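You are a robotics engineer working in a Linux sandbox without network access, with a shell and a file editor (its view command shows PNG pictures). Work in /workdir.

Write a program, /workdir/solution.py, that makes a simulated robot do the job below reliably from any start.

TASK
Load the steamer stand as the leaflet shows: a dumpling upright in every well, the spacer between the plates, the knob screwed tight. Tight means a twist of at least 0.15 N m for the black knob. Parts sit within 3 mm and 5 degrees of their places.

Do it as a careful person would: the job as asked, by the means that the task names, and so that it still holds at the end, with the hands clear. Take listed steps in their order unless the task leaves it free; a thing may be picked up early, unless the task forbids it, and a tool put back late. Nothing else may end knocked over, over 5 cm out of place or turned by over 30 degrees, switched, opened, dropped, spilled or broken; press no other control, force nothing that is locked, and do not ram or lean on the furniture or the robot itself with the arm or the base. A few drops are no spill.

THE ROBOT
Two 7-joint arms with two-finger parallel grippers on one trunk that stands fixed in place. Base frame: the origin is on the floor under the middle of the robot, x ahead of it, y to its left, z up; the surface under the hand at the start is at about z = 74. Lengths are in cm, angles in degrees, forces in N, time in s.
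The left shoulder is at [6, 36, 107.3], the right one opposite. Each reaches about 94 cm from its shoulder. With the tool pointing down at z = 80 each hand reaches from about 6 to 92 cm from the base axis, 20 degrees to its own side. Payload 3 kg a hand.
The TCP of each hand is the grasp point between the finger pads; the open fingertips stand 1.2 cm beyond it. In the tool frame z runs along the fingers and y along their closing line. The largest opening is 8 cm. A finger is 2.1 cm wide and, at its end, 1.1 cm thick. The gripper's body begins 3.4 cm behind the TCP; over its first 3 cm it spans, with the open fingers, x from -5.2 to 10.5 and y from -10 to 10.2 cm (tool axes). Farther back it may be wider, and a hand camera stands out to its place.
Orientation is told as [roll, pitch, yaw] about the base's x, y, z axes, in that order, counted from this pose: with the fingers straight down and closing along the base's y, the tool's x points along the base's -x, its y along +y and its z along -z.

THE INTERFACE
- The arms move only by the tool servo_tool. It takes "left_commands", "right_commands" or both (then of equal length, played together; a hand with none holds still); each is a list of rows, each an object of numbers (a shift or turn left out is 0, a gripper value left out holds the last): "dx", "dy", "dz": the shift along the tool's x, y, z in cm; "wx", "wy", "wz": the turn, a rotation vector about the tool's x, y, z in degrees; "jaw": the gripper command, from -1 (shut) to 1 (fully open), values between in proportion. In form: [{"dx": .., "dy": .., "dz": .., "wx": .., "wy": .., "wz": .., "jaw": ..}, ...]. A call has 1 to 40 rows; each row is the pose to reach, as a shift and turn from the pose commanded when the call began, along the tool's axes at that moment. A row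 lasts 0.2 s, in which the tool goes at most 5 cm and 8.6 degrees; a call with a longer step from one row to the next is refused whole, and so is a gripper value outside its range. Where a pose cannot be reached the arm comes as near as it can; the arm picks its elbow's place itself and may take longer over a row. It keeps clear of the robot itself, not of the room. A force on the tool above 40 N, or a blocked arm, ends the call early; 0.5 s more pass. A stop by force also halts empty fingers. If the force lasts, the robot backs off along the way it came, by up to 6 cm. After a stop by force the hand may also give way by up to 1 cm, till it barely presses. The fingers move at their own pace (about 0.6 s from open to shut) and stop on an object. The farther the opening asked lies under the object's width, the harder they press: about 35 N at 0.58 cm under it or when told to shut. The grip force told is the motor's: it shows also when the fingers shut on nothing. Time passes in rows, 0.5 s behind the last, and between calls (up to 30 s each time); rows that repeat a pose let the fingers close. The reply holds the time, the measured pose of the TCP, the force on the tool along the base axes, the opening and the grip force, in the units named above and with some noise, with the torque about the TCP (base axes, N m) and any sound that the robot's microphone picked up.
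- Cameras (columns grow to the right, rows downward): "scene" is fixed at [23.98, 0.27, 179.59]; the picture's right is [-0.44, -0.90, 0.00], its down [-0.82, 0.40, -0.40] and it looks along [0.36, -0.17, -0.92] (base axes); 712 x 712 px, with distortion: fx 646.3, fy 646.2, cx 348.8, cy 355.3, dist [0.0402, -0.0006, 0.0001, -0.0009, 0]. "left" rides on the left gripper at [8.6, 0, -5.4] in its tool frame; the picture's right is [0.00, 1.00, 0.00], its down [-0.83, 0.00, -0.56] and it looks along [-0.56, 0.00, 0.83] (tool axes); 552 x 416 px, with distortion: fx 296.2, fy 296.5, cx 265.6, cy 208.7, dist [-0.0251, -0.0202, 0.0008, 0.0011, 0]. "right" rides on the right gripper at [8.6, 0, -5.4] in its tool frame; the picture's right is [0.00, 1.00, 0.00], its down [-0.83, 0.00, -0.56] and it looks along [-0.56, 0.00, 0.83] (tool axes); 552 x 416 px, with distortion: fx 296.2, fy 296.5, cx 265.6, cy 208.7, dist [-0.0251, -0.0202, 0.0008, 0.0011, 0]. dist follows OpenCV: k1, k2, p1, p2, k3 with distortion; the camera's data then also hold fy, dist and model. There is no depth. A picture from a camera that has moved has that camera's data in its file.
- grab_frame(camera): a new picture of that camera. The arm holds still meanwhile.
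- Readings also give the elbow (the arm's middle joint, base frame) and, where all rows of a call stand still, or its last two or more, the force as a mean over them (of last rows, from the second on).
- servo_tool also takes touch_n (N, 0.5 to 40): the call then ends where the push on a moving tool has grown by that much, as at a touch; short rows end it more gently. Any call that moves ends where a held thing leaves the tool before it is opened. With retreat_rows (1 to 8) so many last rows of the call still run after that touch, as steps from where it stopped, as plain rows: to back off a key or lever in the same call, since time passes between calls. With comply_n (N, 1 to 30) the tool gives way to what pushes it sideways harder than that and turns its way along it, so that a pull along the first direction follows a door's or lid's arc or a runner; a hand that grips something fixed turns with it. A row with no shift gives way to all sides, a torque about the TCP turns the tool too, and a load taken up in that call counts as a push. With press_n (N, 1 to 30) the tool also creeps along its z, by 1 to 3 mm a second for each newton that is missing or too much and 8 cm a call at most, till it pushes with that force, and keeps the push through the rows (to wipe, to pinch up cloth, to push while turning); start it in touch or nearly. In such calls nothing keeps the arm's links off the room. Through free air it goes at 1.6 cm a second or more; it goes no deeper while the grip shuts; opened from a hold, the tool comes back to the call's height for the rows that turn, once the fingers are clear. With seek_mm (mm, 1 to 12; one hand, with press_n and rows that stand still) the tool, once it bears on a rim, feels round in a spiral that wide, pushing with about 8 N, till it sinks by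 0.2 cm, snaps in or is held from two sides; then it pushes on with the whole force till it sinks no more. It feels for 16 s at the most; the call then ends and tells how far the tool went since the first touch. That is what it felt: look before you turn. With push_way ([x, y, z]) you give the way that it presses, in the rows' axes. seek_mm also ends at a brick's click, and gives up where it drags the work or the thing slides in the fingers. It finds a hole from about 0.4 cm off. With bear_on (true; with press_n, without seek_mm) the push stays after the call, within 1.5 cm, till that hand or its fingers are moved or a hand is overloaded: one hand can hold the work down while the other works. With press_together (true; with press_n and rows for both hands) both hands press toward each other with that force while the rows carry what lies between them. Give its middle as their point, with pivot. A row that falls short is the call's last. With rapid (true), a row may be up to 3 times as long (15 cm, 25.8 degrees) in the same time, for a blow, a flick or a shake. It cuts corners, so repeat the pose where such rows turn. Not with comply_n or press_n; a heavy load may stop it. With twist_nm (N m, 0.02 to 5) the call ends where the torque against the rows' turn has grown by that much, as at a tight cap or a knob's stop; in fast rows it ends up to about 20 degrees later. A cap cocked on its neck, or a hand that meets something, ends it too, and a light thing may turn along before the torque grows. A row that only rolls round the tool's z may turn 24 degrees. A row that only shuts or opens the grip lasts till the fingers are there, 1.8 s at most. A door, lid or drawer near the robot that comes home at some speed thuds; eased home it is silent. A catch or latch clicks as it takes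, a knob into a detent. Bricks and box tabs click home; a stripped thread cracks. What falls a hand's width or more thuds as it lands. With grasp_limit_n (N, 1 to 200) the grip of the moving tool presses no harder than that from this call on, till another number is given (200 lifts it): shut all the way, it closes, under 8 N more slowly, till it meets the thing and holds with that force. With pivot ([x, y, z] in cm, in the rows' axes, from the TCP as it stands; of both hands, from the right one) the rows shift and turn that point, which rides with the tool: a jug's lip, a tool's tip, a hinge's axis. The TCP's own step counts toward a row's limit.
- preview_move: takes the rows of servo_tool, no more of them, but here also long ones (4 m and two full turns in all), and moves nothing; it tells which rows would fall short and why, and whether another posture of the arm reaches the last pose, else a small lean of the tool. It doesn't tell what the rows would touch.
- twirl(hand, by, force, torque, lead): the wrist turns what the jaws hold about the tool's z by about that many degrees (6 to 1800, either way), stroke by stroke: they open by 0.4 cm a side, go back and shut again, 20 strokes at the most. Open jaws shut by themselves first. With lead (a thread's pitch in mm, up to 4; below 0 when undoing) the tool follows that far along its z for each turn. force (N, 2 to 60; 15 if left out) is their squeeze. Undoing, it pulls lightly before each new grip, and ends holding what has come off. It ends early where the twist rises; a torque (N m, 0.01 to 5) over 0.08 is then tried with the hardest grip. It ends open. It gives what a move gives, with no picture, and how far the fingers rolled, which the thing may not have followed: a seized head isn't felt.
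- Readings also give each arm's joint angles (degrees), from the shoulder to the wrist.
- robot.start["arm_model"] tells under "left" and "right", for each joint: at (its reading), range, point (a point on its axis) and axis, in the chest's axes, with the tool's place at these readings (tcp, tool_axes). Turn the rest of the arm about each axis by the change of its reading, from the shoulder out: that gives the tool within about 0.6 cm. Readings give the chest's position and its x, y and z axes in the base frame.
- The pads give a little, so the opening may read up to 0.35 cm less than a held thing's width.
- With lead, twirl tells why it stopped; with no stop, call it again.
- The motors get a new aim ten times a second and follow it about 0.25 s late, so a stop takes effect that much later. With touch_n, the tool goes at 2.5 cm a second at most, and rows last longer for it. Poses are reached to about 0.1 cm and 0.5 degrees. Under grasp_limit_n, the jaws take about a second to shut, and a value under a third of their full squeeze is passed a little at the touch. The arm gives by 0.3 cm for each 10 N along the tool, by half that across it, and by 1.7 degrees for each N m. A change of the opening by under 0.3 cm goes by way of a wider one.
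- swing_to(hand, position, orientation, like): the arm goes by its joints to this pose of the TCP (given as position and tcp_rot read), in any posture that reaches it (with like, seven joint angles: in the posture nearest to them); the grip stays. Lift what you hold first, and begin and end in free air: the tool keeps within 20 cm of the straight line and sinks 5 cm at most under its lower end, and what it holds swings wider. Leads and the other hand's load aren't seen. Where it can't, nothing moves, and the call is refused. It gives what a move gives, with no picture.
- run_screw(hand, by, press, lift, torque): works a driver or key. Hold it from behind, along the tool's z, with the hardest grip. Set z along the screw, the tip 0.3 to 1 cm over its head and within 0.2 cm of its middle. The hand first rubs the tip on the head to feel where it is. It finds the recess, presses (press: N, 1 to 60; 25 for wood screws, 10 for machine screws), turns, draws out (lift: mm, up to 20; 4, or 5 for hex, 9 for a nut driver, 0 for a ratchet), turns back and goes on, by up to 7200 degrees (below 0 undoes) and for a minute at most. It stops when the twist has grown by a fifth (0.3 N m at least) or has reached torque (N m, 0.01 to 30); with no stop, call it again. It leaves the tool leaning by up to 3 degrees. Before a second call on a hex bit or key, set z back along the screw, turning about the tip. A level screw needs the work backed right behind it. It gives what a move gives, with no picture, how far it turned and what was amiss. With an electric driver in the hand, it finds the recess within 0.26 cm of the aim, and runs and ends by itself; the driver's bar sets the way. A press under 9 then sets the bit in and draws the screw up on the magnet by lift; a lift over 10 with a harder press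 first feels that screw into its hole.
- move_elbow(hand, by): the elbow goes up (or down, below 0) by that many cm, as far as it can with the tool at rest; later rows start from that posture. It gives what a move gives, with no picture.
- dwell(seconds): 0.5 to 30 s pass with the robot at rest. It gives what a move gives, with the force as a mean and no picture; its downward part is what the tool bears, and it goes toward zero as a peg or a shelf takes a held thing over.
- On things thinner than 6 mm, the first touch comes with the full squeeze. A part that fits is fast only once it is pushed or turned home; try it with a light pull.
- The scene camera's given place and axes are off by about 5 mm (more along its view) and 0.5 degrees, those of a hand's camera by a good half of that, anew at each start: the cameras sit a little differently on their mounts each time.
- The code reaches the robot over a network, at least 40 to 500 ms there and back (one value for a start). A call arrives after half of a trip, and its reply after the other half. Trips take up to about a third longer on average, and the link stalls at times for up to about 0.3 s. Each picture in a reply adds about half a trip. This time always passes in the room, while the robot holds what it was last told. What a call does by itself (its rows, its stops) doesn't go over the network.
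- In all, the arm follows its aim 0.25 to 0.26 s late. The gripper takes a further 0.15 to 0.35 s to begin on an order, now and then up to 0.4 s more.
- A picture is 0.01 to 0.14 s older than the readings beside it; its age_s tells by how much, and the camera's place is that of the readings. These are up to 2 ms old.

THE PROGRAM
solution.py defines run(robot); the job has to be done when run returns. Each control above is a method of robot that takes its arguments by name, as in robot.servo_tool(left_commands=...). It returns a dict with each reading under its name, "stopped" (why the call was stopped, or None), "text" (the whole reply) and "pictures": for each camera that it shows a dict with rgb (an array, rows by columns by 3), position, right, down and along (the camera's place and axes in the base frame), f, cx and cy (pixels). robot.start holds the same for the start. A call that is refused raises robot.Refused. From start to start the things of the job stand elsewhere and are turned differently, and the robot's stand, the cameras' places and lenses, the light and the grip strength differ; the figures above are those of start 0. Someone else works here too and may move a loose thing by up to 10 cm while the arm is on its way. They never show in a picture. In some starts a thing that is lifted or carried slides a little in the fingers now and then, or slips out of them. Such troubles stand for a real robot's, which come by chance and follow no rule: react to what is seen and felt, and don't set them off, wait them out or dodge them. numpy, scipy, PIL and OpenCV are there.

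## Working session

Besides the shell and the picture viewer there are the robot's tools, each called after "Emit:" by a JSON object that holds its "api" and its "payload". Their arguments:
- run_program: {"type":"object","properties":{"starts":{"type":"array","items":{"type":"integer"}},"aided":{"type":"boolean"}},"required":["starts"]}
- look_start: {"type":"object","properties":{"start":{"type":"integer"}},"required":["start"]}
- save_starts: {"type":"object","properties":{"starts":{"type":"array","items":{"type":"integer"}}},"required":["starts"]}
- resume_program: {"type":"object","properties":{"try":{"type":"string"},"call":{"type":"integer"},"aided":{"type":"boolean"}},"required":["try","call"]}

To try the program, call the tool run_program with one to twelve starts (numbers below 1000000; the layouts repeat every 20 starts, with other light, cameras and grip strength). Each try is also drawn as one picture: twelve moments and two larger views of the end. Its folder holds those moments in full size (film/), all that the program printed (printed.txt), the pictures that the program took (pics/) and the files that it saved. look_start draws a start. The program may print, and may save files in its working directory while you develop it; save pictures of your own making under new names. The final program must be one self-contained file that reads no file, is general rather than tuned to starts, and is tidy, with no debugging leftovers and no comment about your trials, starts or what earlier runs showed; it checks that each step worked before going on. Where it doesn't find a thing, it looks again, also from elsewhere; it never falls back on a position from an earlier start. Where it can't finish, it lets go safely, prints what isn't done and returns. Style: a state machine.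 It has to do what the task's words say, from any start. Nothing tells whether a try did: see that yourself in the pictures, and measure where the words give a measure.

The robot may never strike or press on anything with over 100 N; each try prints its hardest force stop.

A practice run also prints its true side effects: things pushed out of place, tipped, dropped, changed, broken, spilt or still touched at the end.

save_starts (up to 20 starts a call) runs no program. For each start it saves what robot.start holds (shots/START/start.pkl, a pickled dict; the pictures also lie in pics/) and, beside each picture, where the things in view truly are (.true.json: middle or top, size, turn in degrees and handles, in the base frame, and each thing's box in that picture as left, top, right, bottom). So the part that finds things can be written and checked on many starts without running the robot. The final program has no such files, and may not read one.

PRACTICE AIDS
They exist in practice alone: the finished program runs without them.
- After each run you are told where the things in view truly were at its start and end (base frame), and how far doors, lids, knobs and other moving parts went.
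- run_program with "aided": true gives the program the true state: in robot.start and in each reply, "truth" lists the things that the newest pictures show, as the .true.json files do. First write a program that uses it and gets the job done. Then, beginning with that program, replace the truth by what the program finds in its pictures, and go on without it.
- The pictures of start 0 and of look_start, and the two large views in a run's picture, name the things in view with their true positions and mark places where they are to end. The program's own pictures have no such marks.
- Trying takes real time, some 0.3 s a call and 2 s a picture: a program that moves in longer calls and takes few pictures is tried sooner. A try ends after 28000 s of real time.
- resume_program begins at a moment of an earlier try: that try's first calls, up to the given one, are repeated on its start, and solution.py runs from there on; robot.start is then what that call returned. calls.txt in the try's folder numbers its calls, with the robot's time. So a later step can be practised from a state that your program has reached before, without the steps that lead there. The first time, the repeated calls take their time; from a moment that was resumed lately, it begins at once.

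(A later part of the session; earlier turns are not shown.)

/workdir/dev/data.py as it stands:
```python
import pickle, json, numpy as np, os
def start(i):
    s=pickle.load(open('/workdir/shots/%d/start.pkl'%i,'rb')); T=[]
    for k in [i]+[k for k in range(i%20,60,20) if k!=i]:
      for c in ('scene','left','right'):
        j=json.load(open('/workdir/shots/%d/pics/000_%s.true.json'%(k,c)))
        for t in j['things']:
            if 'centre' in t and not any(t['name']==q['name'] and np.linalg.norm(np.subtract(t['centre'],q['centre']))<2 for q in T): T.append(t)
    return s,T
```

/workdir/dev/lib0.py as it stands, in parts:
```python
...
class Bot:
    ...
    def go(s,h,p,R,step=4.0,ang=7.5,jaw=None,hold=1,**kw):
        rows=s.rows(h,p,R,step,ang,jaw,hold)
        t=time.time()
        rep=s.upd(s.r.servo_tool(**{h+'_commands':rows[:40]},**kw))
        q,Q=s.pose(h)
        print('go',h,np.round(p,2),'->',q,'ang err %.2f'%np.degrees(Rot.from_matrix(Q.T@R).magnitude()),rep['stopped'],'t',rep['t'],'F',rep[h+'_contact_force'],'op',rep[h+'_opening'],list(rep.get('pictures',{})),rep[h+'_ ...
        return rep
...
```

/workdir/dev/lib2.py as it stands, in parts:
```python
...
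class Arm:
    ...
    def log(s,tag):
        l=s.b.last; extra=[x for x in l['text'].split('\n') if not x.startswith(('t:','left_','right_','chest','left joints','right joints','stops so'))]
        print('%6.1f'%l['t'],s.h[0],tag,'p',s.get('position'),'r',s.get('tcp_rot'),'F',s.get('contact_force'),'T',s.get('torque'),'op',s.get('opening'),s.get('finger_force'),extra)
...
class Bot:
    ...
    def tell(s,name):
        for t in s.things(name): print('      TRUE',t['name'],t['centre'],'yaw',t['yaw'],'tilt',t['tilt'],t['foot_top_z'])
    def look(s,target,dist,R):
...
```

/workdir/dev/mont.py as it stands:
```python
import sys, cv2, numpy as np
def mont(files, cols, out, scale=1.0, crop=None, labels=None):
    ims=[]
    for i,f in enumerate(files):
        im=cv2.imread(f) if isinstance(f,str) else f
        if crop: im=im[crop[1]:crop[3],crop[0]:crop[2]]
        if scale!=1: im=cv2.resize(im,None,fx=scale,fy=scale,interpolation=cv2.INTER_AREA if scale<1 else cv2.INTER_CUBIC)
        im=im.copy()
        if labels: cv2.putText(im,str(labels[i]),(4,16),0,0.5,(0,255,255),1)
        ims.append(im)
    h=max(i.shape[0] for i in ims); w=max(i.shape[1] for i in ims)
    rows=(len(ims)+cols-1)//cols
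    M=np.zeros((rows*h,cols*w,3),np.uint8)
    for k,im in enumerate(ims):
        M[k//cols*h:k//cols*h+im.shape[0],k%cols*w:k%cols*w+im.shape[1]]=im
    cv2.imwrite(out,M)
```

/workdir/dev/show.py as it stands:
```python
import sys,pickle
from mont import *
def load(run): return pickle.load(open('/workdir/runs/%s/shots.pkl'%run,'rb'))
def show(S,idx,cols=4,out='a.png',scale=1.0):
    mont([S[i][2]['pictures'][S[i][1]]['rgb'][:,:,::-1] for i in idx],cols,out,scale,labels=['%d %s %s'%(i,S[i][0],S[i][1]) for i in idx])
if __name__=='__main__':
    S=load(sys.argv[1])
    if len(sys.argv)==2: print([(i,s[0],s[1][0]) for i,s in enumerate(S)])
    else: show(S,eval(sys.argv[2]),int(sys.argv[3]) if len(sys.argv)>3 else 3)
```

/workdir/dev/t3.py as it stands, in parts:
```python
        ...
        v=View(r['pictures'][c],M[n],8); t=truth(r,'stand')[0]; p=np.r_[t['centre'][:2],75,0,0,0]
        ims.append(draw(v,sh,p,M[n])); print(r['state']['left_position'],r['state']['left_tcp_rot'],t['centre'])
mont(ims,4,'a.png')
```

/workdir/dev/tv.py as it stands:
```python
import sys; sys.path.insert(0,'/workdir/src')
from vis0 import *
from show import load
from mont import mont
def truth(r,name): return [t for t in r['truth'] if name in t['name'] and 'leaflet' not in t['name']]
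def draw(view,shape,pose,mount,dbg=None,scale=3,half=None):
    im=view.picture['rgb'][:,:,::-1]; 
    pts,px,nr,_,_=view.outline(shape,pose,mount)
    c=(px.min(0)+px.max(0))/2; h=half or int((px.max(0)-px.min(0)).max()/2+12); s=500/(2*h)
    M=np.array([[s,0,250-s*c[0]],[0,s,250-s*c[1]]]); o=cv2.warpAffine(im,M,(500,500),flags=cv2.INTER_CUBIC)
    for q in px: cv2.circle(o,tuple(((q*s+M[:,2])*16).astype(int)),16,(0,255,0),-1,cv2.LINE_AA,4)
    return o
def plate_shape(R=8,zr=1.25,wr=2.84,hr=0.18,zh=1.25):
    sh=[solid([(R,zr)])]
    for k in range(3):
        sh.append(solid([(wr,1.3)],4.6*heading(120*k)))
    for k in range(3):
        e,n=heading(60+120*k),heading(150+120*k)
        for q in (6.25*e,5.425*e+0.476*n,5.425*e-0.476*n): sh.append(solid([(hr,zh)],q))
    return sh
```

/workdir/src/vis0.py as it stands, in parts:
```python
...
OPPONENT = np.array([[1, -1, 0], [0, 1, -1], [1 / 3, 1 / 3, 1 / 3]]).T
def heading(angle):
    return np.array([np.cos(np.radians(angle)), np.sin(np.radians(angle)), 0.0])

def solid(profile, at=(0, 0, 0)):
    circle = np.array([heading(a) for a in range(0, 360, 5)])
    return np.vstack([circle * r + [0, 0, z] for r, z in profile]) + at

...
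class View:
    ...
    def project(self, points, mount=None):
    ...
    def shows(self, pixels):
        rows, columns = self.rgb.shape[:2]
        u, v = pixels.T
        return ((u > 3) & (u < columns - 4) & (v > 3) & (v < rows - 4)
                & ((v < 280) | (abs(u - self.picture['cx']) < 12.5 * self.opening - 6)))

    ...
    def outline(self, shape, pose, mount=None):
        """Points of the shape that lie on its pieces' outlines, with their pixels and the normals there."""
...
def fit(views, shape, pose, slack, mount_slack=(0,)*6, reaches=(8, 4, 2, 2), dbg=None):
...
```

View /workdir/dev/a.png

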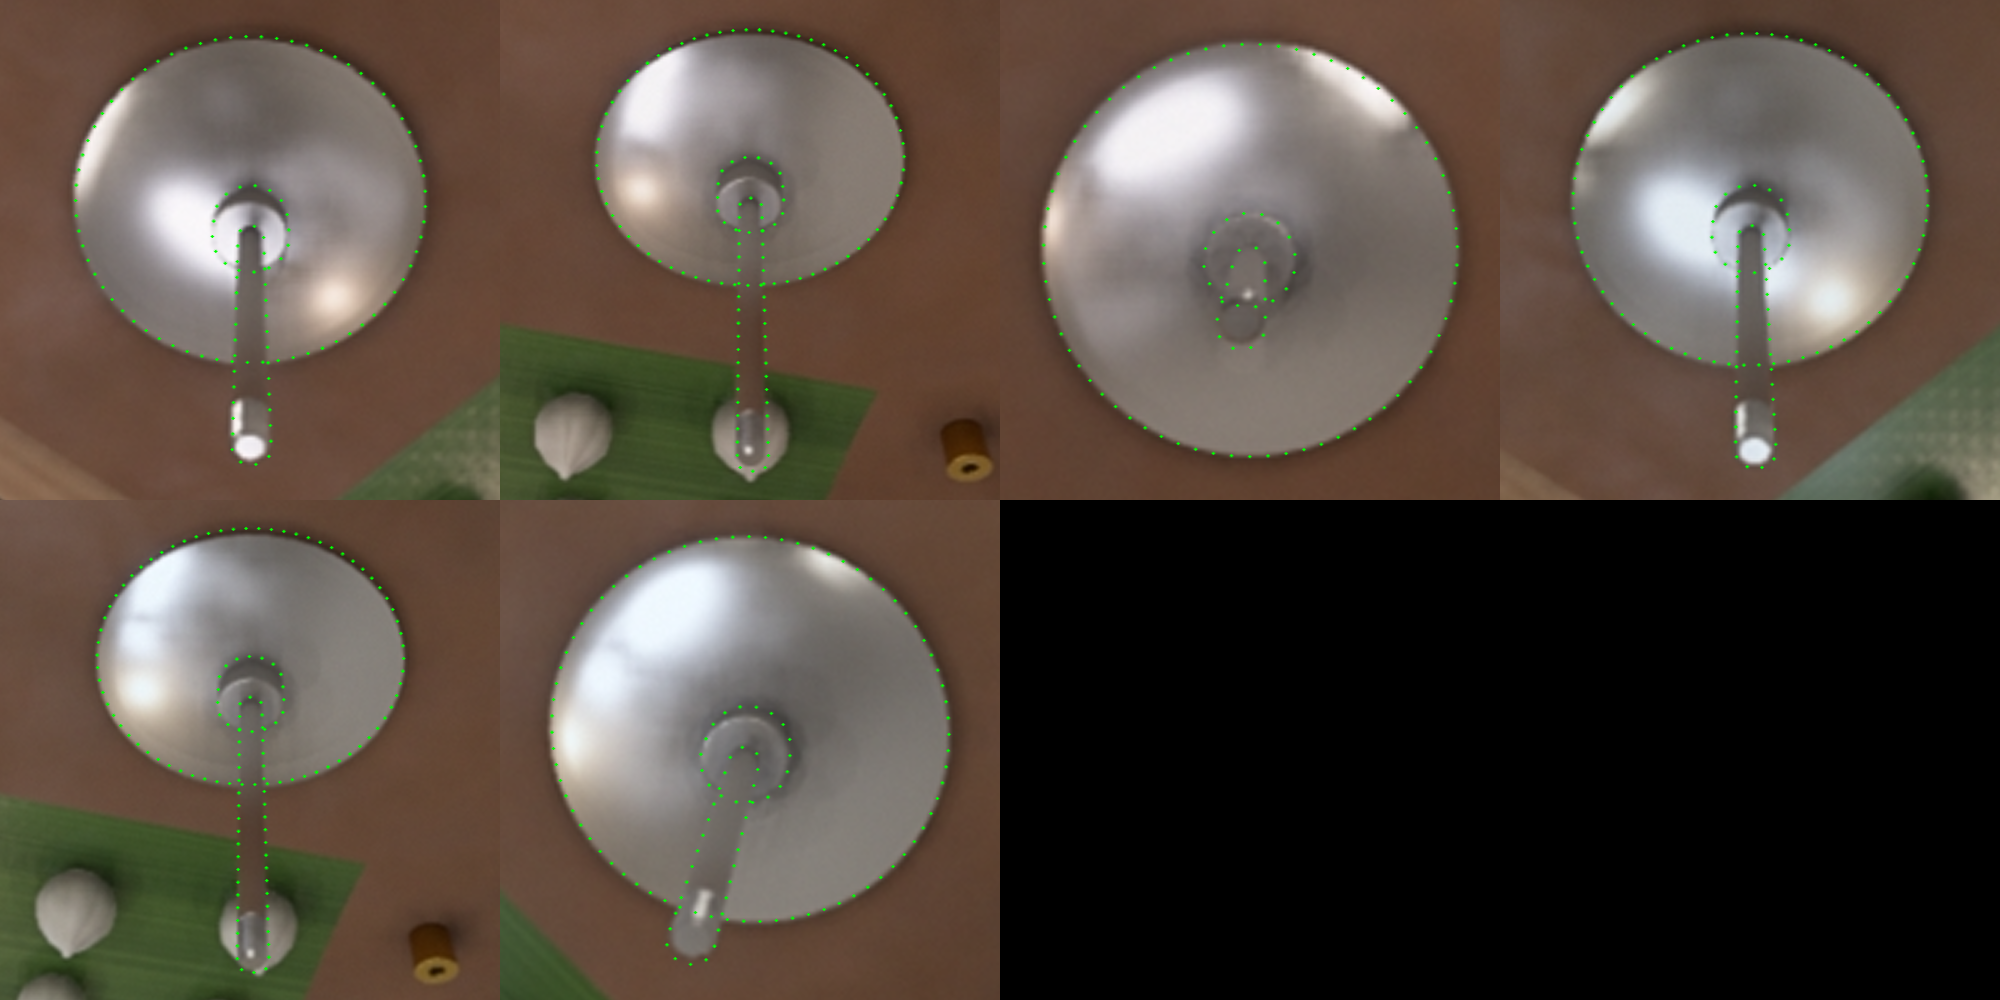

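```bash
cd /workdir/dev; cat > t4.py <<'E'
from tv import *
import pickle; M=pickle.load(open('mounts_left.pkl','rb'))
np.set_printoptions(precision=2,suppress=True,linewidth=170)
D={}
for n in M:
    S=load('015_start%d'%n)
    sel=[(c,r) for nm,c,r in S if nm=='cal stand' and c=='left']
    ts=[truth(r,'stand')[0]['centre'] for c,r in sel]
    sel=[x for x,t in zip(sel,ts) if t==ts[-1]]
    D[n]=([(r['pictures'][c]) for c,r in sel],np.r_[ts[-1][:2],75,0,0,0])
for R in (5.7,5.75,5.8):
    out=[]
    for n,(P,p) in D.items():
        V=[View(q,M[n],8) for q in P]; dbg=[]
        q,_,sc=fit(V,[solid([(R,0.3)])],p,[1,1,1,0,0,0],reaches=(4,2,2),dbg=dbg); e=np.concatenate([d[1] for d in dbg])
        out.append(np.r_[(q-p)[:3],np.median(e),np.median(abs(e)),sc])
    print(R,np.mean(out,0),np.std(out,0))
sh=[solid([(5.75,0.3)])]
for n,(P,p) in D.items():
    V=[View(q,M[n],8) for q in P]
    a=fit(V,sh,p,[1,1,1,0,0,0],reaches=(4,2,2))[0]
    ind=[fit([v],sh,p,[1,1,0,0,0,0],reaches=(4,2,2))[0][:2]-a[:2] for v in V]
    V=[View(q,np.zeros(6),8) for q in P]
    q,m,sc=fit(V,sh,p,[1,1,1,0,0,0],[.3,.3,.5,.3,.3,.3],(14,8,4,2,2))
    print(n,len(P),(a-p)[:3],'single',np.abs(ind).max().round(2),'own',(q-a)[:3],m-M[n],round(sc,2))
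E
python t4.py
```

```text
5.7 [ 0.    0.08  0.22 -0.46  0.52  0.72] [0.04 0.05 0.05 0.12 0.12 0.13]
5.75 [ 0.    0.03  0.12 -0.2   0.26  0.97] [0.03 0.04 0.04 0.09 0.07 0.02]
5.8 [ 0.01 -0.01  0.03  0.1   0.2   0.97] [0.03 0.04 0.03 0.05 0.04 0.01]
0 3 [0.07 0.04 0.12] single 0.06 own [ 0.03 -0.03 -0.03] [-0.1  -0.07  0.09 -0.16  0.28 -0.32] 0.99
1 4 [-0.02  0.01  0.14] single 0.04 own [ 0.01 -0.01  0.04] [ 0.08  0.02  0.05 -0.02 -0.18  0.32] 0.97
2 3 [-0.04  0.06  0.11] single 0.04 own [ 0.01 -0.04  0.02] [ 0.18  0.08  0.1   0.07 -0.34  0.2 ] 0.97
4 3 [-0.01 -0.05  0.13] single 0.04 own [-0.01 -0.04  0.03] [ 0.03  0.1   0.06  0.11 -0.11  0.07] 0.97
5 3 [0.05 0.09 0.17] single 0.06 own [-0.02 -0.04 -0.06] [ 0.03 -0.18  0.19 -0.36 -0.12  0.12] 0.97
6 4 [ 0.04 -0.02  0.1 ] single 0.04 own [ 0.01 -0.03  0.05] [ 0.13  0.06  0.07  0.02 -0.29  0.23] 0.97
7 4 [-0.01  0.1   0.13] single 0.05 own [ 0.01 -0.02  0.05] [ 0.06  0.01  0.05 -0.06 -0.1   0.07] 0.99
8 3 [-0.01  0.05  0.18] single 0.09 own [ 0.01 -0.02  0.08] [ 0.04  0.02 -0.01 -0.07 -0.07 -0.1 ] 0.97
9 4 [-0.02 -0.02  0.08] single 0.05 own [-0.01 -0.02  0.  ] [ 0.03 -0.07  0.15 -0.17 -0.12  0.1 ] 0.97
11 4 [-0.03  0.01  0.06] single 0.06 own [ 0.02 -0.02  0.  ] [ 0.06 -0.09  0.2  -0.21 -0.06  0.09] 0.97
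13 3 [0.03 0.05 0.11] single 0.04 own [ 0.02 -0.03 -0.01] [ 0.1  -0.13  0.13 -0.3  -0.17  0.12] 0.97
14 3 [-0.01  0.01  0.07] single 0.05 own [ 0.05 -0.04  0.04] [-0.06 -0.13  0.18 -0.34  0.05 -0.13] 0.97
```

```bash
cd /workdir/dev; cat > t5.py <<'E'
from tv import *
np.set_printoptions(precision=3,suppress=True,linewidth=170)
S=load('015_start2'); P0=S[2][2]['pictures']['left']
def att(y,t): return Rotation.from_euler('yz',[t,y],degrees=True).as_matrix()@np.diag([-1.,1,-1])
def view(yaw,tilt,fw,side,h):
    R=att(yaw,tilt); p=-fw*heading(yaw)-side*heading(yaw+90)+[0,0,h]
    return View(dict(P0,position=p+R@[8.6,0,-5.4],right=R@[0,1,0],down=R@[-.827,0,-.5625],along=R@[-.5625,0,.827]),np.zeros(6),8)
sh=[solid([(5.8,0.3)])]
def info(v):
    pts,px,nr,_,_=v.outline(sh,np.zeros(6))
    J=[]
    for k in range(9):
        d=np.zeros(9); d[k]=1e-3
        J.append(((v.project(pts+d[:3],d[3:])-v.project(pts))*nr).sum(1)/1e-3)
    J=np.array(J).T
    return J.T@J/len(pts)*4/0.25**2,len(pts)*5/ (2*np.pi*5.8*296/np.linalg.norm(v.place))
tests=[(view(0,0,0,0,2.5),[0,0,2]),(view(0,0,0,0,8),[0,0,1.3]),(view(0,15,-4,2,17),[0,0,3.5]),(view(0,0,0,0,16),[0,0,9]),(view(0,10,0,0,20),[0,0,.3]),(view(0,-10,15,0,18),[0,0,.3])]
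G=[]
for v,X in tests:
    X=np.array([X],float); A=np.array([(v.project(X+d*1e-3)-v.project(X))[0]/1e-3 for d in np.eye(3)]).T
    B=np.array([(v.project(X,d*1e-3)-v.project(X))[0]/1e-3 for d in np.eye(6)]).T
    G.append(np.linalg.solve(A[:,:2],np.c_[np.zeros((2,2)),A[:,2],B]))
def q(vs):
    I=np.diag(1/np.array([9,9,1,.3,.3,.5,.3,.3,.3])**2)+sum(info(view(*v))[0] for v in vs); C=np.linalg.inv(I)
    print(np.array([np.sqrt(np.trace(g@C@g.T)) for g in G]),np.sqrt(np.diag(C)),np.array([info(view(*v))[1] for v in vs]).round(2))
q([(-60,10,3,0,20),(0,-5,8,0,19),(60,28,-3,0,21),(120,15,2,0,20)])
q([(-70,20,-4,8,18),(0,-5,8,-8,18),(0,-5,8,8,18),(70,20,-4,-8,18)])
q([(-70,25,-5,8,18),(-70,25,-5,-8,18),(0,-10,9,0,12),(70,25,-5,-8,18),(70,25,-5,8,18)])
q([(-80,25,-5,8,18),(-80,0,4,-8,17),(0,-10,9,0,17),(80,25,-5,-8,18),(80,0,4,8,17)])
q([(-80,25,-5,8,18),(-80,0,4,-8,17),(0,0,0,0,17),(0,-10,12,0,17),(80,25,-5,-8,18),(80,0,4,8,17)])
q([(-80,25,-5,-7,18),(-25,0,2,8,17),(25,0,2,-8,17),(80,25,-5,7,18)])
q([(-80,25,-5,-7,18),(-80,0,4,7,17),(80,0,4,-7,17),(80,25,-5,7,18)])
E
python t5.py
```

```text
[0.148 0.091 0.052 0.089 0.023 0.042] [0.01  0.011 0.05  0.12  0.115 0.057 0.211 0.233 0.279] [0.97 0.92 1.   0.98]
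[0.096 0.06  0.029 0.059 0.017 0.036] [0.014 0.015 0.041 0.058 0.079 0.042 0.16  0.113 0.072] [1.06 0.96 0.96 1.06]
[0.063 0.039 0.021 0.038 0.013 0.041] [0.008 0.008 0.034 0.047 0.071 0.037 0.138 0.09  0.053] [1.05 1.05 0.86 1.05 1.05]
[0.073 0.045 0.023 0.044 0.011 0.031] [0.008 0.007 0.03  0.052 0.07  0.032 0.14  0.101 0.053] [1.05 1.   0.89 1.05 1.  ]
[0.064 0.04  0.02  0.039 0.01  0.027] [0.007 0.007 0.029 0.046 0.06  0.031 0.12  0.09  0.053] [1.05 1.   1.   0.86 1.05 1.  ]
[0.082 0.051 0.026 0.05  0.015 0.049] [0.011 0.009 0.041 0.053 0.093 0.04  0.186 0.102 0.059] [1.04 1.04 1.03 1.06]
[0.085 0.052 0.025 0.051 0.012 0.042] [0.008 0.008 0.038 0.058 0.088 0.038 0.176 0.114 0.061] [1.04 0.99 0.99 1.06]
```

```bash
cd /workdir/dev; cat >> tv.py <<'E'
STAND=[solid([(5.79,0.33)])]
DUMP=[solid([(1.0,0),(1.6,0.45),(1.83,0.95),(1.86,1.35),(1.68,1.95),(1.2,2.6),(0.1,3.9)])]
SPACER=[solid([(1.1,0),(1.1,2.2)]),solid([(1.1,2.2)]),solid([(0.45,2.2)])]
KNOB=[solid([(1.55,1.25),(1.55,2.55),(0.8,2.85)])]
E
cat > t6.py <<'E'
from tv import *
import pickle; M=pickle.load(open('mounts_left.pkl','rb'))
np.set_printoptions(precision=2,suppress=True,linewidth=170)
S=load('015_start11')
sel=[r for nm,c,r in S if nm=='cal stand' and c=='right']
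p=np.r_[truth(sel[0],'stand')[0]['centre'][:2],75,0,0,0]
q,m,sc=fit([View(r['pictures']['right'],np.zeros(6),8) for r in sel],STAND,p,[1,1,1,0,0,0],[.3,.3,.5,.3,.3,.3],(14,8,4,2,2)); print(q-p,m,sc)
MM=dict(left=M[11],right=m); ims=[]
for nm,c,r in S[14:]:
    k=nm.split()[0]
    if k=='plate': continue
    sh=dict(dumpling=DUMP,spacer=SPACER,knob=KNOB)[k]; st=r['state']
    t=min(truth(r,k),key=lambda t:np.linalg.norm(np.subtract(t['centre'],st[c+'_position'])))
    p=np.r_[t['centre'][:2],t['foot_top_z'][0],0,0,0]; v=View(r['pictures'][c],MM[c],st[c+'_opening'])
    q,_,sc=fit([v],sh,p,[1,1,0,0,0,0],reaches=(8,4,3)); print(nm,(q-p)[:2],round(sc,2))
    ims.append(draw(v,sh,p,MM[c]))
mont(ims,4,'a.png',0.8)
E
python t6.py
```

```text
[-0.05  0.05 -0.04  0.    0.    0.  ] [ 0.22 -0.14  0.39  0.04  0.11  0.04] 0.9852941176470589
dumpling above [-0.09  0.07] 0.84
dumpling grip [-0.19  0.04] 0.56
dumpling held [-0.26  0.05] 0.66
dumpling above [-0.09 -0.02] 0.62
dumpling grip [-0.24 -0.01] 0.69
dumpling held [-0.22 -0.09] 0.73
spacer above [-0.11  0.08] 0.77
spacer grip [-0.29 -0.  ] 0.7
spacer held [-0.26  0.02] 0.59
knob above [0.02 0.08] 0.8
knob grip [0.12 0.09] 0.5
knob held [0.18 0.07] 0.56
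```

View /workdir/dev/a.png

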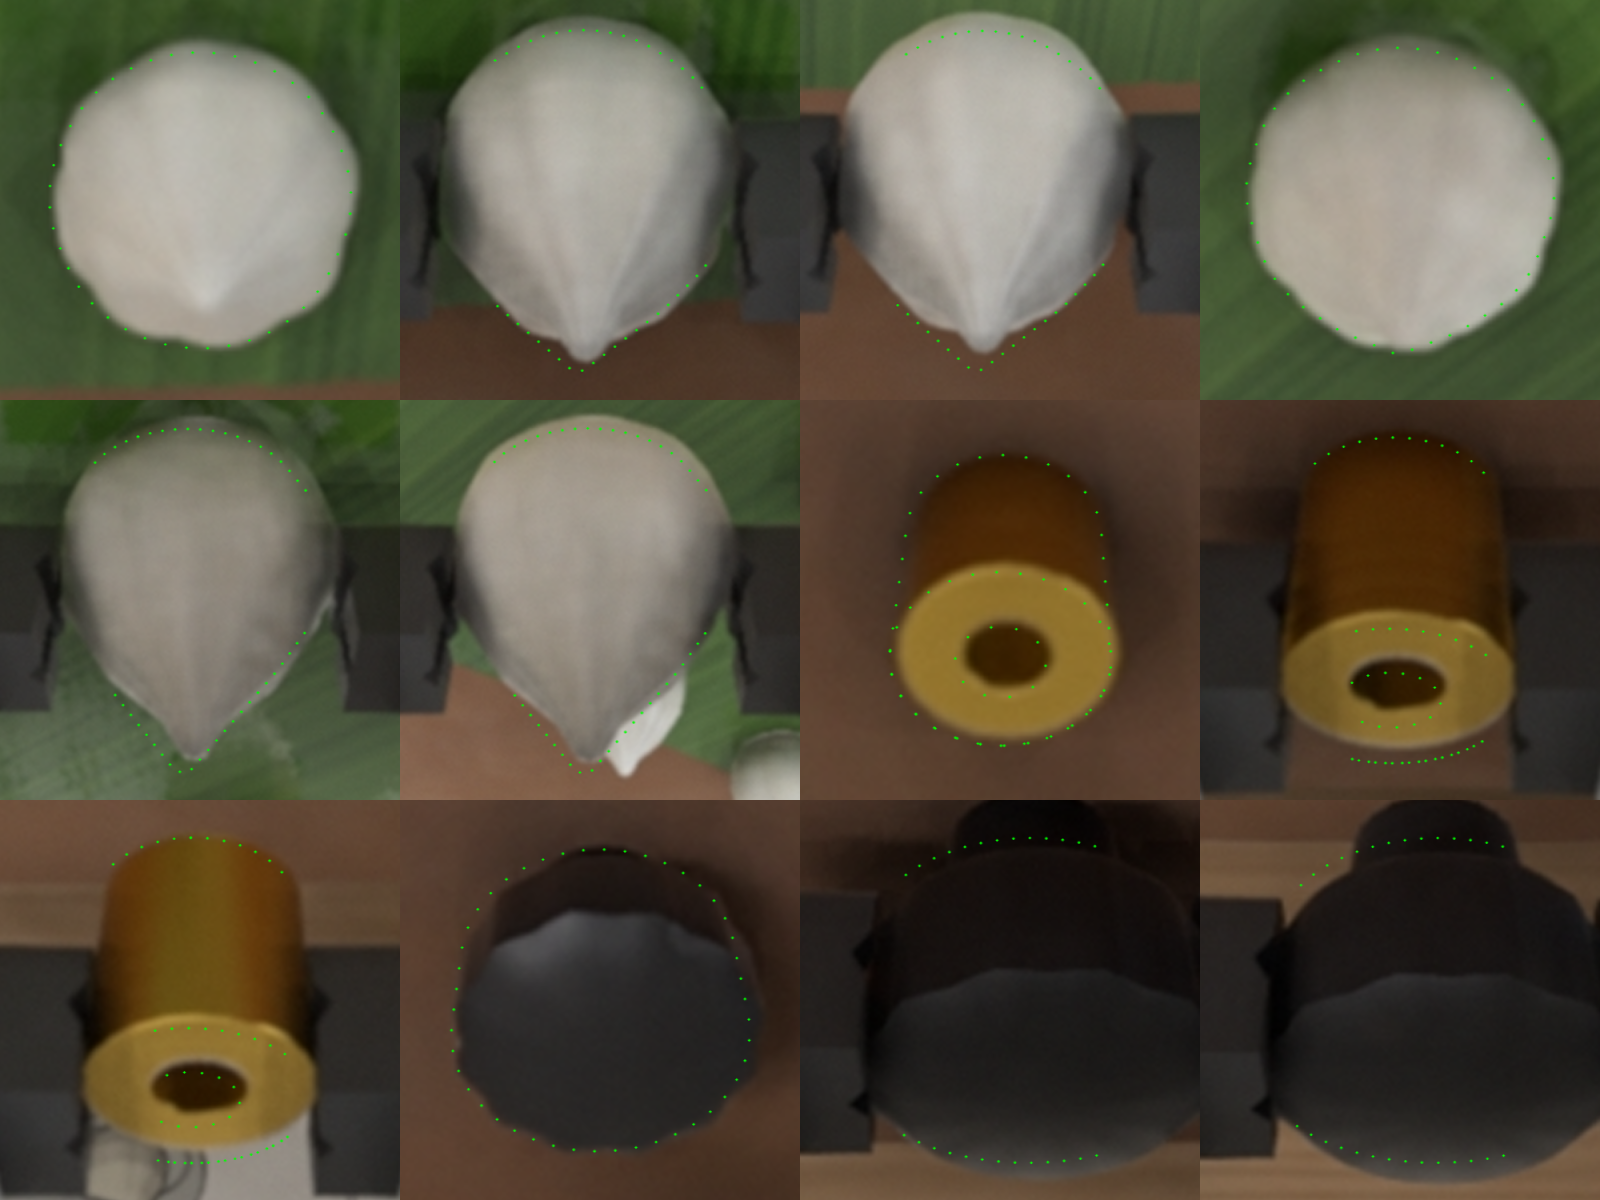

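```bash
cd /workdir/dev; cat > det.py <<'E'
from tv import *
CELL=0.25
HUES=dict(wood=(0,0),grey=(-0.29,-0.23),leaf=(-0.6,0.33),sheen=(-0.47,0.03),brass=(0.05,0.62),blue=(-0.75,-0.55))
def tones(view):
    logs=np.log(cv2.GaussianBlur(view.rgb,(0,0),0.7)); return logs@OPPONENT.astype(np.float32)
def grid(c,half):
    return np.stack(np.meshgrid(np.arange(-half[0],half[0],CELL)+c[0],np.arange(-half[1],half[1],CELL)+c[1],indexing='ij'),-1)
def from_above(view,G,z):
    px=view.project(np.c_[G.reshape(-1,2),np.full(G.size//2,z)]); seen=view.shows(px).reshape(G.shape[:2])
    return cv2.remap(tones(view),px.reshape(G.shape).astype(np.float32),None,cv2.INTER_LINEAR),seen
def wood_tone(view,G,z):
    T,seen=from_above(view,G,z); T=T[seen]; T=T[(T[:,0]>0.15)&(T[:,1]>0.05)]
    m=np.median(T,0)
    for _ in range(5): m=np.median(T[np.linalg.norm(T[:,:2]-m[:2],axis=1)<0.1],0)
    return m
def classes(view,G,z,wood):
    T,seen=from_above(view,G,z); T=T-wood
    lab=np.linalg.norm(T[:,:,None,:2]-np.array(list(HUES.values()),np.float32),axis=3).argmin(2)
    c={k:(lab==i)&seen for i,k in enumerate(HUES)}
    c['dark']=c['grey']&(T[...,2]<-0.15); c['pale']=c['grey']&~c['dark']; c['ground']=c['wood']|c['leaf']|c['sheen']; c['seen']=seen
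    return c
def ringmean(m,a,b):
    n=int(b/CELL); r=np.hypot(*np.ogrid[-n:n+1,-n:n+1])*CELL; k=((r>=a)&(r<=b)).astype(np.float32)
    return cv2.filter2D(m.astype(np.float32),-1,k/k.sum(),borderType=cv2.BORDER_CONSTANT)
KINDS=dict(plate=('grey',1.3,7.7,8.3,9.5),stand=('grey',0.3,5.5,6.1,7.5),dumpling=('pale',1.4,1.7,2.4,3.4),spacer=('brass',1.1,1.0,1.9,2.9),knob=('dark',1.9,1.45,2.2,3.2))
def spot(view,kind,G,board,wood):
    col,h,r,a,b=KINDS[kind]; c=classes(view,G,board+h,wood)
    sd,sr=ringmean(c['seen'],0,r),ringmean(c['seen'],a,b)
    inner=ringmean(c[col],0.6*r*(r>3),r)/np.maximum(ringmean(c['seen'],0.6*r*(r>3),r),0.6); outer=ringmean(c['ground'],a,b)/np.maximum(sr,0.5)
    score=inner*outer
    score=cv2.GaussianBlur(score,(0,0),1)
    peaks=(score==ndimage.maximum_filter(score,int(2*b/CELL)))&(score>0.35)
    return sorted(((float(score[i,j]),G[i,j]) for i,j in zip(*np.nonzero(peaks))),key=lambda s:-s[0])
if __name__=='__main__':
    from data import start
    import collections,time
    np.set_printoptions(precision=2,suppress=True,linewidth=170)
    G=grid((68,2),(40,66)); good=collections.defaultdict(list); bad=collections.defaultdict(list); miss=collections.defaultdict(list)
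    jobs=[]
    for n in (0,1,2,4,5,6,7,8,9,11,13,14):
        for nm,c,r in load('015_start%d'%n)[:2]: jobs.append(('s%d%s'%(n,c[0]),r['pictures'][c],start(n)[1]))
    for n in range(0,60):
        s,T=start(n)
        for c in ('left','right'): jobs.append(('%d%s'%(n,c[0]),s['pictures'][c],T))
    W=[]
    for nm,p,T in jobs:
        v=View(p,np.zeros(6),8); wood=wood_tone(v,G,75); W.append(wood)
        for k in KINDS:
            tr=[np.array(t['centre']) for t in T if t['name'].endswith(k)]; hit=set()
            for sc,xy in spot(v,k,G,75,wood):
                d=[np.linalg.norm(xy-t[:2]) for t in tr]
                if d and min(d)<2.5: good[k].append((sc,min(d))); hit.add(int(np.argmin(d)))
                else: bad[k].append((round(sc,2),nm,xy.round().tolist()))
            for i,t in enumerate(tr):
                if i not in hit and v.shows(v.project(solid([(KINDS[k][2]+1,0)],t*[1,1,0]+[0,0,76]))).all(): miss[k].append((nm,t[:2].tolist()))
    print(np.percentile(W,[0,5,50,95,100],axis=0).T)
    for k in KINDS: print(k,len(good[k]),np.percentile(good[k],[0,5,50,95,100],axis=0).T.round(2).tolist(),'\n  bad',len(bad[k]),sorted(bad[k])[::-1][:8],'\n  miss',len(miss[k]),miss[k][:8])
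E
time python det.py
```

```text
[[0.17 0.26 0.32 0.36 0.4 ]
 [0.11 0.24 0.3  0.37 0.4 ]
 [4.09 4.19 4.39 4.64 4.86]]
plate 170 [[0.36, 0.59, 0.95, 0.98, 0.98], [0.0, 0.0, 0.41, 1.41, 2.47]] 
  bad 424 [(0.75, '41r', [59.0, 4.0]), (0.71, '25l', [100.0, 5.0]), (0.66, '42l', [100.0, 4.0]), (0.62, '32r', [58.0, 4.0]), (0.61, '22r', [64.0, 8.0]), (0.6, '57r', [64.0, -3.0]), (0.6, '53r', [54.0, -2.0]), (0.6, '53l', [54.0, -3.0])] 
  miss 0 []
stand 134 [[0.43, 0.61, 0.97, 0.98, 0.98], [0.0, 0.03, 0.35, 0.83, 1.03]] 
  bad 706 [(0.68, '4r', [83.0, 18.0]), (0.67, 's8r', [64.0, 21.0]), (0.67, '20r', [68.0, 6.0]), (0.67, '15l', [56.0, 34.0]), (0.66, 's9r', [75.0, 27.0]), (0.66, '47r', [74.0, 22.0]), (0.66, '37r', [78.0, 12.0]), (0.66, '32r', [92.0, -4.0])] 
  miss 0 []
dumpling 548 [[0.36, 0.85, 0.96, 0.97, 0.98], [0.0, 0.0, 0.35, 0.7, 1.79]] 
  bad 3303 [(0.82, '58l', [99.0, -4.0]), (0.81, '39l', [101.0, 6.0]), (0.81, '15l', [98.0, 7.0]), (0.79, '41l', [99.0, 2.0]), (0.77, '55l', [96.0, 8.0]), (0.77, '50l', [73.0, 59.0]), (0.75, 's1l', [85.0, 1.0]), (0.75, '58r', [84.0, -9.0])] 
  miss 6 [('50r', [45.0, -14.0]), ('50r', [45.0, -23.5]), ('50r', [46.6, -33.1]), ('50r', [56.5, -15.7]), ('50r', [55.0, -23.5]), ('50r', [55.0, -33.0])]
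spacer 130 [[0.39, 0.81, 0.91, 0.95, 0.97], [0.0, 0.13, 0.4, 1.25, 2.02]] 
  bad 113 [(0.84, '57l', [64.0, 52.0]), (0.82, '37l', [64.0, 52.0]), (0.81, 's8l', [60.0, 57.0]), (0.81, 's1l', [58.0, 56.0]), (0.81, '8l', [71.0, 58.0]), (0.8, 's5l', [68.0, 62.0]), (0.8, 's2l', [63.0, 60.0]), (0.79, 's1l', [55.0, 63.0])] 
  miss 0 []
knob 59 [[0.52, 0.65, 0.93, 0.96, 0.97], [0.0, 0.14, 0.4, 0.97, 1.36]] 
  bad 21 [(0.64, 's7r', [43.0, 7.0]), (0.63, 's1r', [44.0, 13.0]), (0.59, 's6r', [43.0, 12.0]), (0.59, 's1r', [44.0, 6.0]), (0.56, 's7r', [44.0, -0.0]), (0.54, 's7r', [43.0, 15.0]), (0.52, '56l', [43.0, 34.0]), (0.45, '56l', [44.0, 25.0])] 
  miss 0 []
real	2m15.436s
user	3m31.223s
sys	0m12.791s
```

```bash
cd /workdir/dev; cat > t7.py <<'E'
from det import *
from data import start
G=grid((68,2),(40,66)); ims=[]
for n in (0,1,2,4,5,6,7,8,9,11,13,14):
    S=load('015_start%d'%n)[:2]; ground=0; seen=0; col=np.zeros(G.shape[:2]+(3,),np.uint8)
    for nm,c,r in S:
        v=View(r['pictures'][c],np.zeros(6),8); k=classes(v,G,75,wood_tone(v,G,75)); ground=ground|k['ground']; seen=seen|k['seen']
        for name,q in dict(wood=(60,90,150),leaf=(0,160,0),sheen=(120,200,120),brass=(0,255,255),blue=(255,80,0),pale=(255,255,255),dark=(90,90,90)).items(): col[k[name]]=q
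    sc=(ringmean(seen&~ground,0,1.5)>0.8)
    for t in start(n)[1]:
        if t['name'].split()[-1] in KINDS: sc&=np.linalg.norm(G-t['centre'][:2],axis=2)>t['size'][0]/2+2
    e=cv2.dilate(sc.astype(np.uint8),np.ones((3,3)))>sc; col[e]=(0,0,255); ims.append(col)
mont(ims,4,'a.png')
E
python t7.py
```

```text
(no output)
```

View /workdir/dev/a.png

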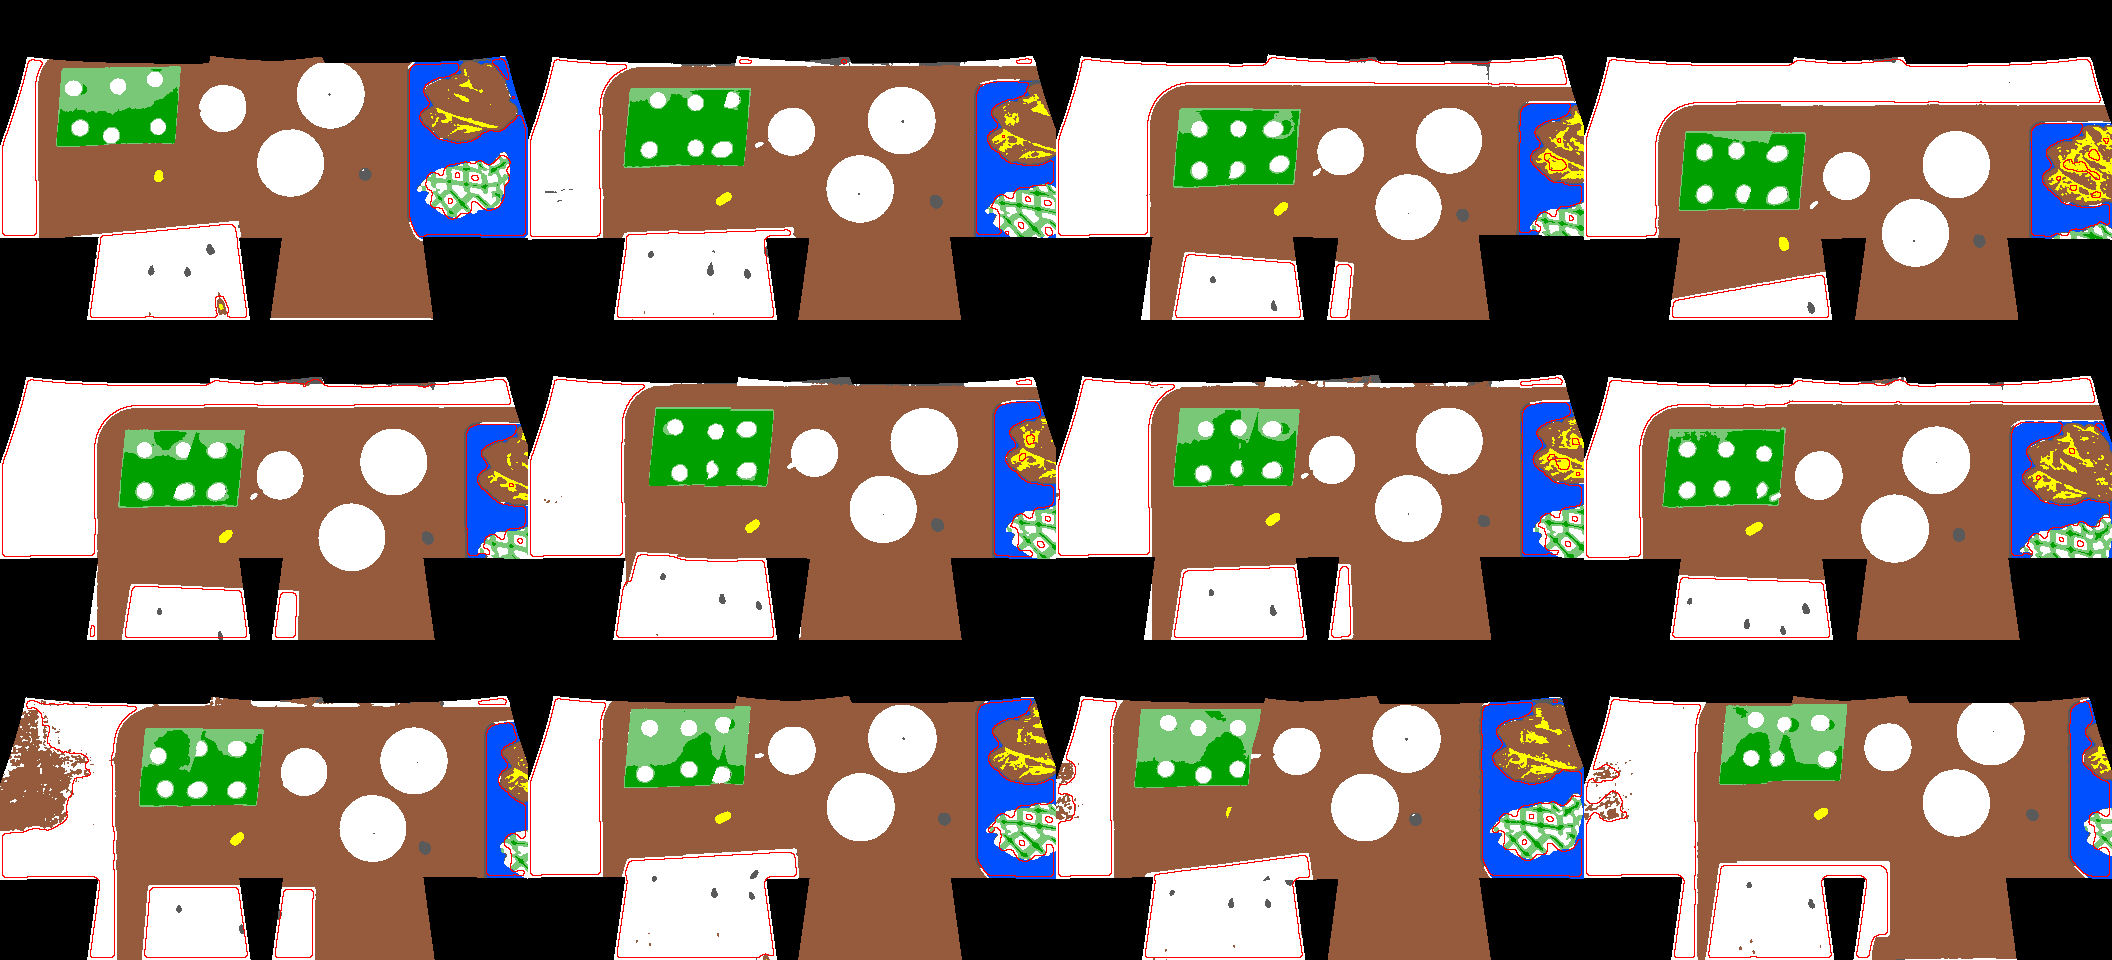

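```bash
cd /workdir; cat dev/t_knob.py; tail -n 32 runs/011_start3/printed.txt | cut -c1-250; cat dev/t_cap.py | head -30
```

```text
def run(robot):
    b=Bot(robot) if 'left_position' in robot.start else None
    if b is None:
        rep=robot.dwell(seconds=0.5); robot.start.update(rep); b=Bot(robot)
    L,R=b.L,b.Rr
    try: job(b,L,R)
    finally: b.save()
def job(b,L,R):
    robot=b.r
    def tell():
        b.shot('right'); b.tell('knob'); b.tell('stand')
    L.yaw=-209.6; L.tilt=0
    L.jaw(4.5)
    L.go([55.95,-2.7,88.9],yaw=-209.6); L.go(yaw=30); L.settle([55.95,-2.7,88.9])
    L.jaw(0,grasp_limit_n=200); tell()
    rep=b.upd(robot.servo_tool(left_commands=[{}]*10,press_n=25)); L.log('press')
    for i in range(20):
        rep=b.upd(robot.servo_tool(left_commands=[{'wz':5},{'wz':10},{'wz':10},{'wz':10},{'wz':10}],press_n=25)); L.log('turn')
        if i%2: tell()
 610.0 l turn p [56.15, -2.94, 88.25] r [-0.2, 0.0, -19.6] F [-2.6, 1.3, 25.6] T [0.11, -0.02, 0.16] op 3.05 29.2 J [28.8, 28.8, 9.6, 108.0, -6.4, 43.6, 22.3] ['stops so far: 3, the hardest at 48 N']
 612.0 l turn p [56.19, -2.98, 88.24] r [-0.4, -0.1, -29.4] F [0.8, 0.2, 24.7] T [-0.14, 0.09, 0.26] op 2.99 28.7 J [27.0, 29.0, 11.4, 108.0, -7.5, 43.5, 13.2] ['stops so far: 3, the hardest at 48 N']
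      TRUE black knob [56.1, -2.9, 88.0] yaw -44.0 tilt 0 [86.6, 89.5]
      TRUE steamer stand [56.1, -2.9, 81.4] yaw -97.0 tilt 0 [75.0, 87.8]
 614.6 l turn p [56.21, -3.02, 88.22] r [-0.5, 0.0, -39.4] F [0.5, -1.1, 24.8] T [-0.14, 0.2, 0.45] op 3.03 29.1 J [25.2, 29.4, 13.4, 107.7, -8.6, 43.9, 3.8] ['stops so far: 3, the hardest at 48 N']
 616.6 l turn p [56.21, -3.02, 88.21] r [-0.6, -0.1, -49.2] F [0.4, -1.2, 24.5] T [-0.1, 0.41, 0.55] op 3.03 29.0 J [23.5, 29.6, 15.2, 107.6, -9.8, 44.1, -5.3] ['stops so far: 3, the hardest at 48 N']
      TRUE black knob [56.1, -2.9, 88.0] yaw -61.0 tilt 0 [86.6, 89.5]
      TRUE steamer stand [56.1, -2.9, 81.4] yaw -111.0 tilt 0 [75.0, 87.8]
 619.1 l turn p [56.16, -3.02, 88.2] r [-0.8, -0.2, -59.4] F [0.5, -0.4, 25.8] T [-0.03, 0.28, 0.29] op 3.03 28.8 J [21.7, 29.9, 17.2, 107.7, -11.0, 44.2, -14.7] ['stops so far: 3, the hardest at 48 N']
 621.1 l turn p [56.1, -3.07, 88.2] r [-0.8, -0.1, -69.0] F [-0.2, -2.1, 24.0] T [-0.13, 0.46, 0.53] op 3.03 28.9 J [20.2, 30.2, 18.9, 107.5, -12.4, 44.7, -23.4] ['stops so far: 3, the hardest at 48 N']
      TRUE black knob [56.0, -2.9, 88.0] yaw -81.0 tilt 0 [86.6, 89.5]
      TRUE steamer stand [56.0, -2.9, 81.4] yaw -130.0 tilt 0 [75.0, 87.8]
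 623.7 l turn p [56.14, -3.02, 88.2] r [-0.7, -0.1, -79.3] F [1.4, -2.0, 25.2] T [0.14, 0.63, 0.46] op 3.03 29.0 J [18.5, 30.6, 20.7, 107.3, -13.9, 45.1, -32.8] ['stops so far: 3, the hardest at 48 N']
 625.6 l turn p [56.09, -3.02, 88.2] r [-0.7, -0.2, -89.4] F [-0.7, -2.8, 25.3] T [0.25, 0.43, 0.44] op 3.04 28.8 J [16.9, 30.9, 22.6, 107.3, -15.2, 45.3, -42.0] ['stops so far: 3, the hardest at 48 N']
      TRUE black knob [56.1, -2.8, 88.0] yaw -101.0 tilt 0 [86.6, 89.5]
      TRUE steamer stand [56.1, -2.8, 81.4] yaw -148.0 tilt 0 [75.0, 87.8]
 628.4 l turn p [56.09, -2.96, 88.21] r [-0.6, -0.2, -99.2] F [-0.8, -0.5, 24.4] T [0.18, 0.36, 0.48] op 3.04 28.9 J [15.3, 31.2, 24.3, 107.2, -16.7, 45.6, -50.9] ['stops so far: 3, the hardest at 48 N']
 630.4 l turn p [56.09, -2.97, 88.21] r [-0.6, -0.4, -109.3] F [-1.3, -0.9, 25.9] T [0.25, 0.35, 0.38] op 3.04 28.6 J [13.6, 31.7, 26.2, 107.1, -18.1, 45.8, -60.1] ['stops so far: 3, the hardest at 48 N']
      TRUE black knob [56.2, -2.8, 88.0] yaw -120.0 tilt 0 [86.6, 89.5]
      TRUE steamer stand [56.2, -2.8, 81.4] yaw -167.0 tilt 0 [75.0, 87.8]
 633.0 l turn p [56.05, -2.99, 88.21] r [-0.5, -0.1, -119.3] F [-3.2, -0.9, 24.2] T [0.25, 0.33, 0.38] op 3.04 29.4 J [12.2, 32.1, 27.8, 107.1, -19.8, 46.2, -68.9] ['stops so far: 3, the hardest at 48 N']
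 635.0 l turn p [56.04, -3.02, 88.2] r [-0.5, 0.0, -129.2] F [-2.6, -0.4, 24.6] T [0.29, 0.22, 0.36] op 3.03 28.9 J [10.7, 32.5, 29.5, 107.0, -21.5, 46.5, -77.7] ['stops so far: 3, the hardest at 48 N']
      TRUE black knob [56.1, -2.9, 88.0] yaw -139.0 tilt 0 [86.6, 89.5]
      TRUE steamer stand [56.1, -2.9, 81.4] yaw 175.0 tilt 0 [75.0, 87.8]
 637.6 l turn p [56.08, -3.04, 88.2] r [-0.5, 0.2, -139.4] F [-3.4, 1.0, 25.7] T [0.42, 0.08, 0.43] op 3.03 29.2 J [9.3, 33.1, 31.2, 106.8, -23.2, 46.9, -86.7] ['stops so far: 3, the hardest at 48 N']
 639.6 l turn p [56.11, -2.93, 88.22] r [-0.4, 0.3, -149.1] F [-2.1, 1.2, 25.0] T [0.41, 0.06, 0.39] op 3.03 29.8 J [7.7, 33.5, 32.9, 106.9, -24.7, 47.0, -95.5] ['stops so far: 3, the hardest at 48 N']
      TRUE black knob [56.3, -2.8, 88.0] yaw -158.0 tilt 0 [86.6, 89.5]
      TRUE steamer stand [56.3, -2.8, 81.4] yaw 157.0 tilt 0 [75.0, 87.8]
 642.4 l turn p [56.06, -2.94, 88.2] r [-0.4, 0.3, -159.2] F [-1.7, 0.4, 24.6] T [0.41, -0.03, 0.35] op 3.11 28.7 J [6.1, 34.0, 34.7, 107.1, -26.3, 47.2, -104.7] ['stops so far: 3, the hardest at 48 N']
 644.4 l turn p [55.94, -2.95, 88.2] r [-0.4, 0.1, -169.5] F [-7.7, 2.4, 25.1] T [0.67, -0.07, 0.24] op 3.06 28.6 J [4.5, 34.6, 36.6, 107.1, -27.7, 47.7, -114.0] ['stops so far: 3, the hardest at 48 N']
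      TRUE black knob [56.5, -2.8, 88.0] yaw -162.0 tilt 0 [86.6, 89.5]
      TRUE steamer stand [56.5, -2.8, 81.4] yaw 153.0 tilt 0 [75.0, 87.8]
def job(b,L,R):
    L.yaw=60; L.tilt=0
    def probe(z,g,ds):
        for d,a in ds:
            b.shot('right'); S=b.pos('stand'); print('OFFSET',d,a,'stand',S)
            q=S+g+d*az(a)+up*z
            L.go(q); L.settle(q,0.03,5)
            L.shift(-up*1.5,0.15,touch_n=3); b.tell('stand'); print('   depth',round(z-L.p[2],2),'lateral',(L.p-q)[:2].round(2))
            L.shift(up*(z-L.p[2]),0.7)
    probe(91.1,np.zeros(3),[(0.1,0),(0.15,120),(0.2,240),(0.25,60),(0.32,180),(0.4,300)])
    b.shot('right'); S=b.pos('stand'); L.go(S+up*91.1); L.settle(S+up*91.1,0.03)
    L.shift(-up*2,0.2,touch_n=4); L.shift(-up*4,0.4,touch_n=5); L.jaw(3.5); L.shift(up*10)
    K=np.array([72,32,0.])
    L.go(K+up*95,0,0,jaw=5.2); L.go(K+up*77.3,step=2); L.settle(K+up*77.3,0.03)
    L.jaw(0); g=(L.p-K)*flat; L.shift(up*14)
    probe(90.6,g,[(0.1,0),(0.15,120),(0.2,240),(0.25,60),(0.32,180),(0.4,300)])
    L.go(K+up*92); L.go(K+up*78,step=2); L.shift(-up*1.2,0.2,touch_n=3); L.jaw(5); L.shift(up*14)
    b.shot('right'); S=b.pos('stand')
    L.go(S+up*92,jaw=3); L.go(S+up*88.2); L.jaw(0); L.shift(up*0.5); L.shift([-3,8,0],0.7); L.shift(-up*1,0.2,touch_n=3); L.jaw(3); L.shift(up*10)
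    b.shot('right'); b.tell('steamer'); b.tell('dumpling')
```

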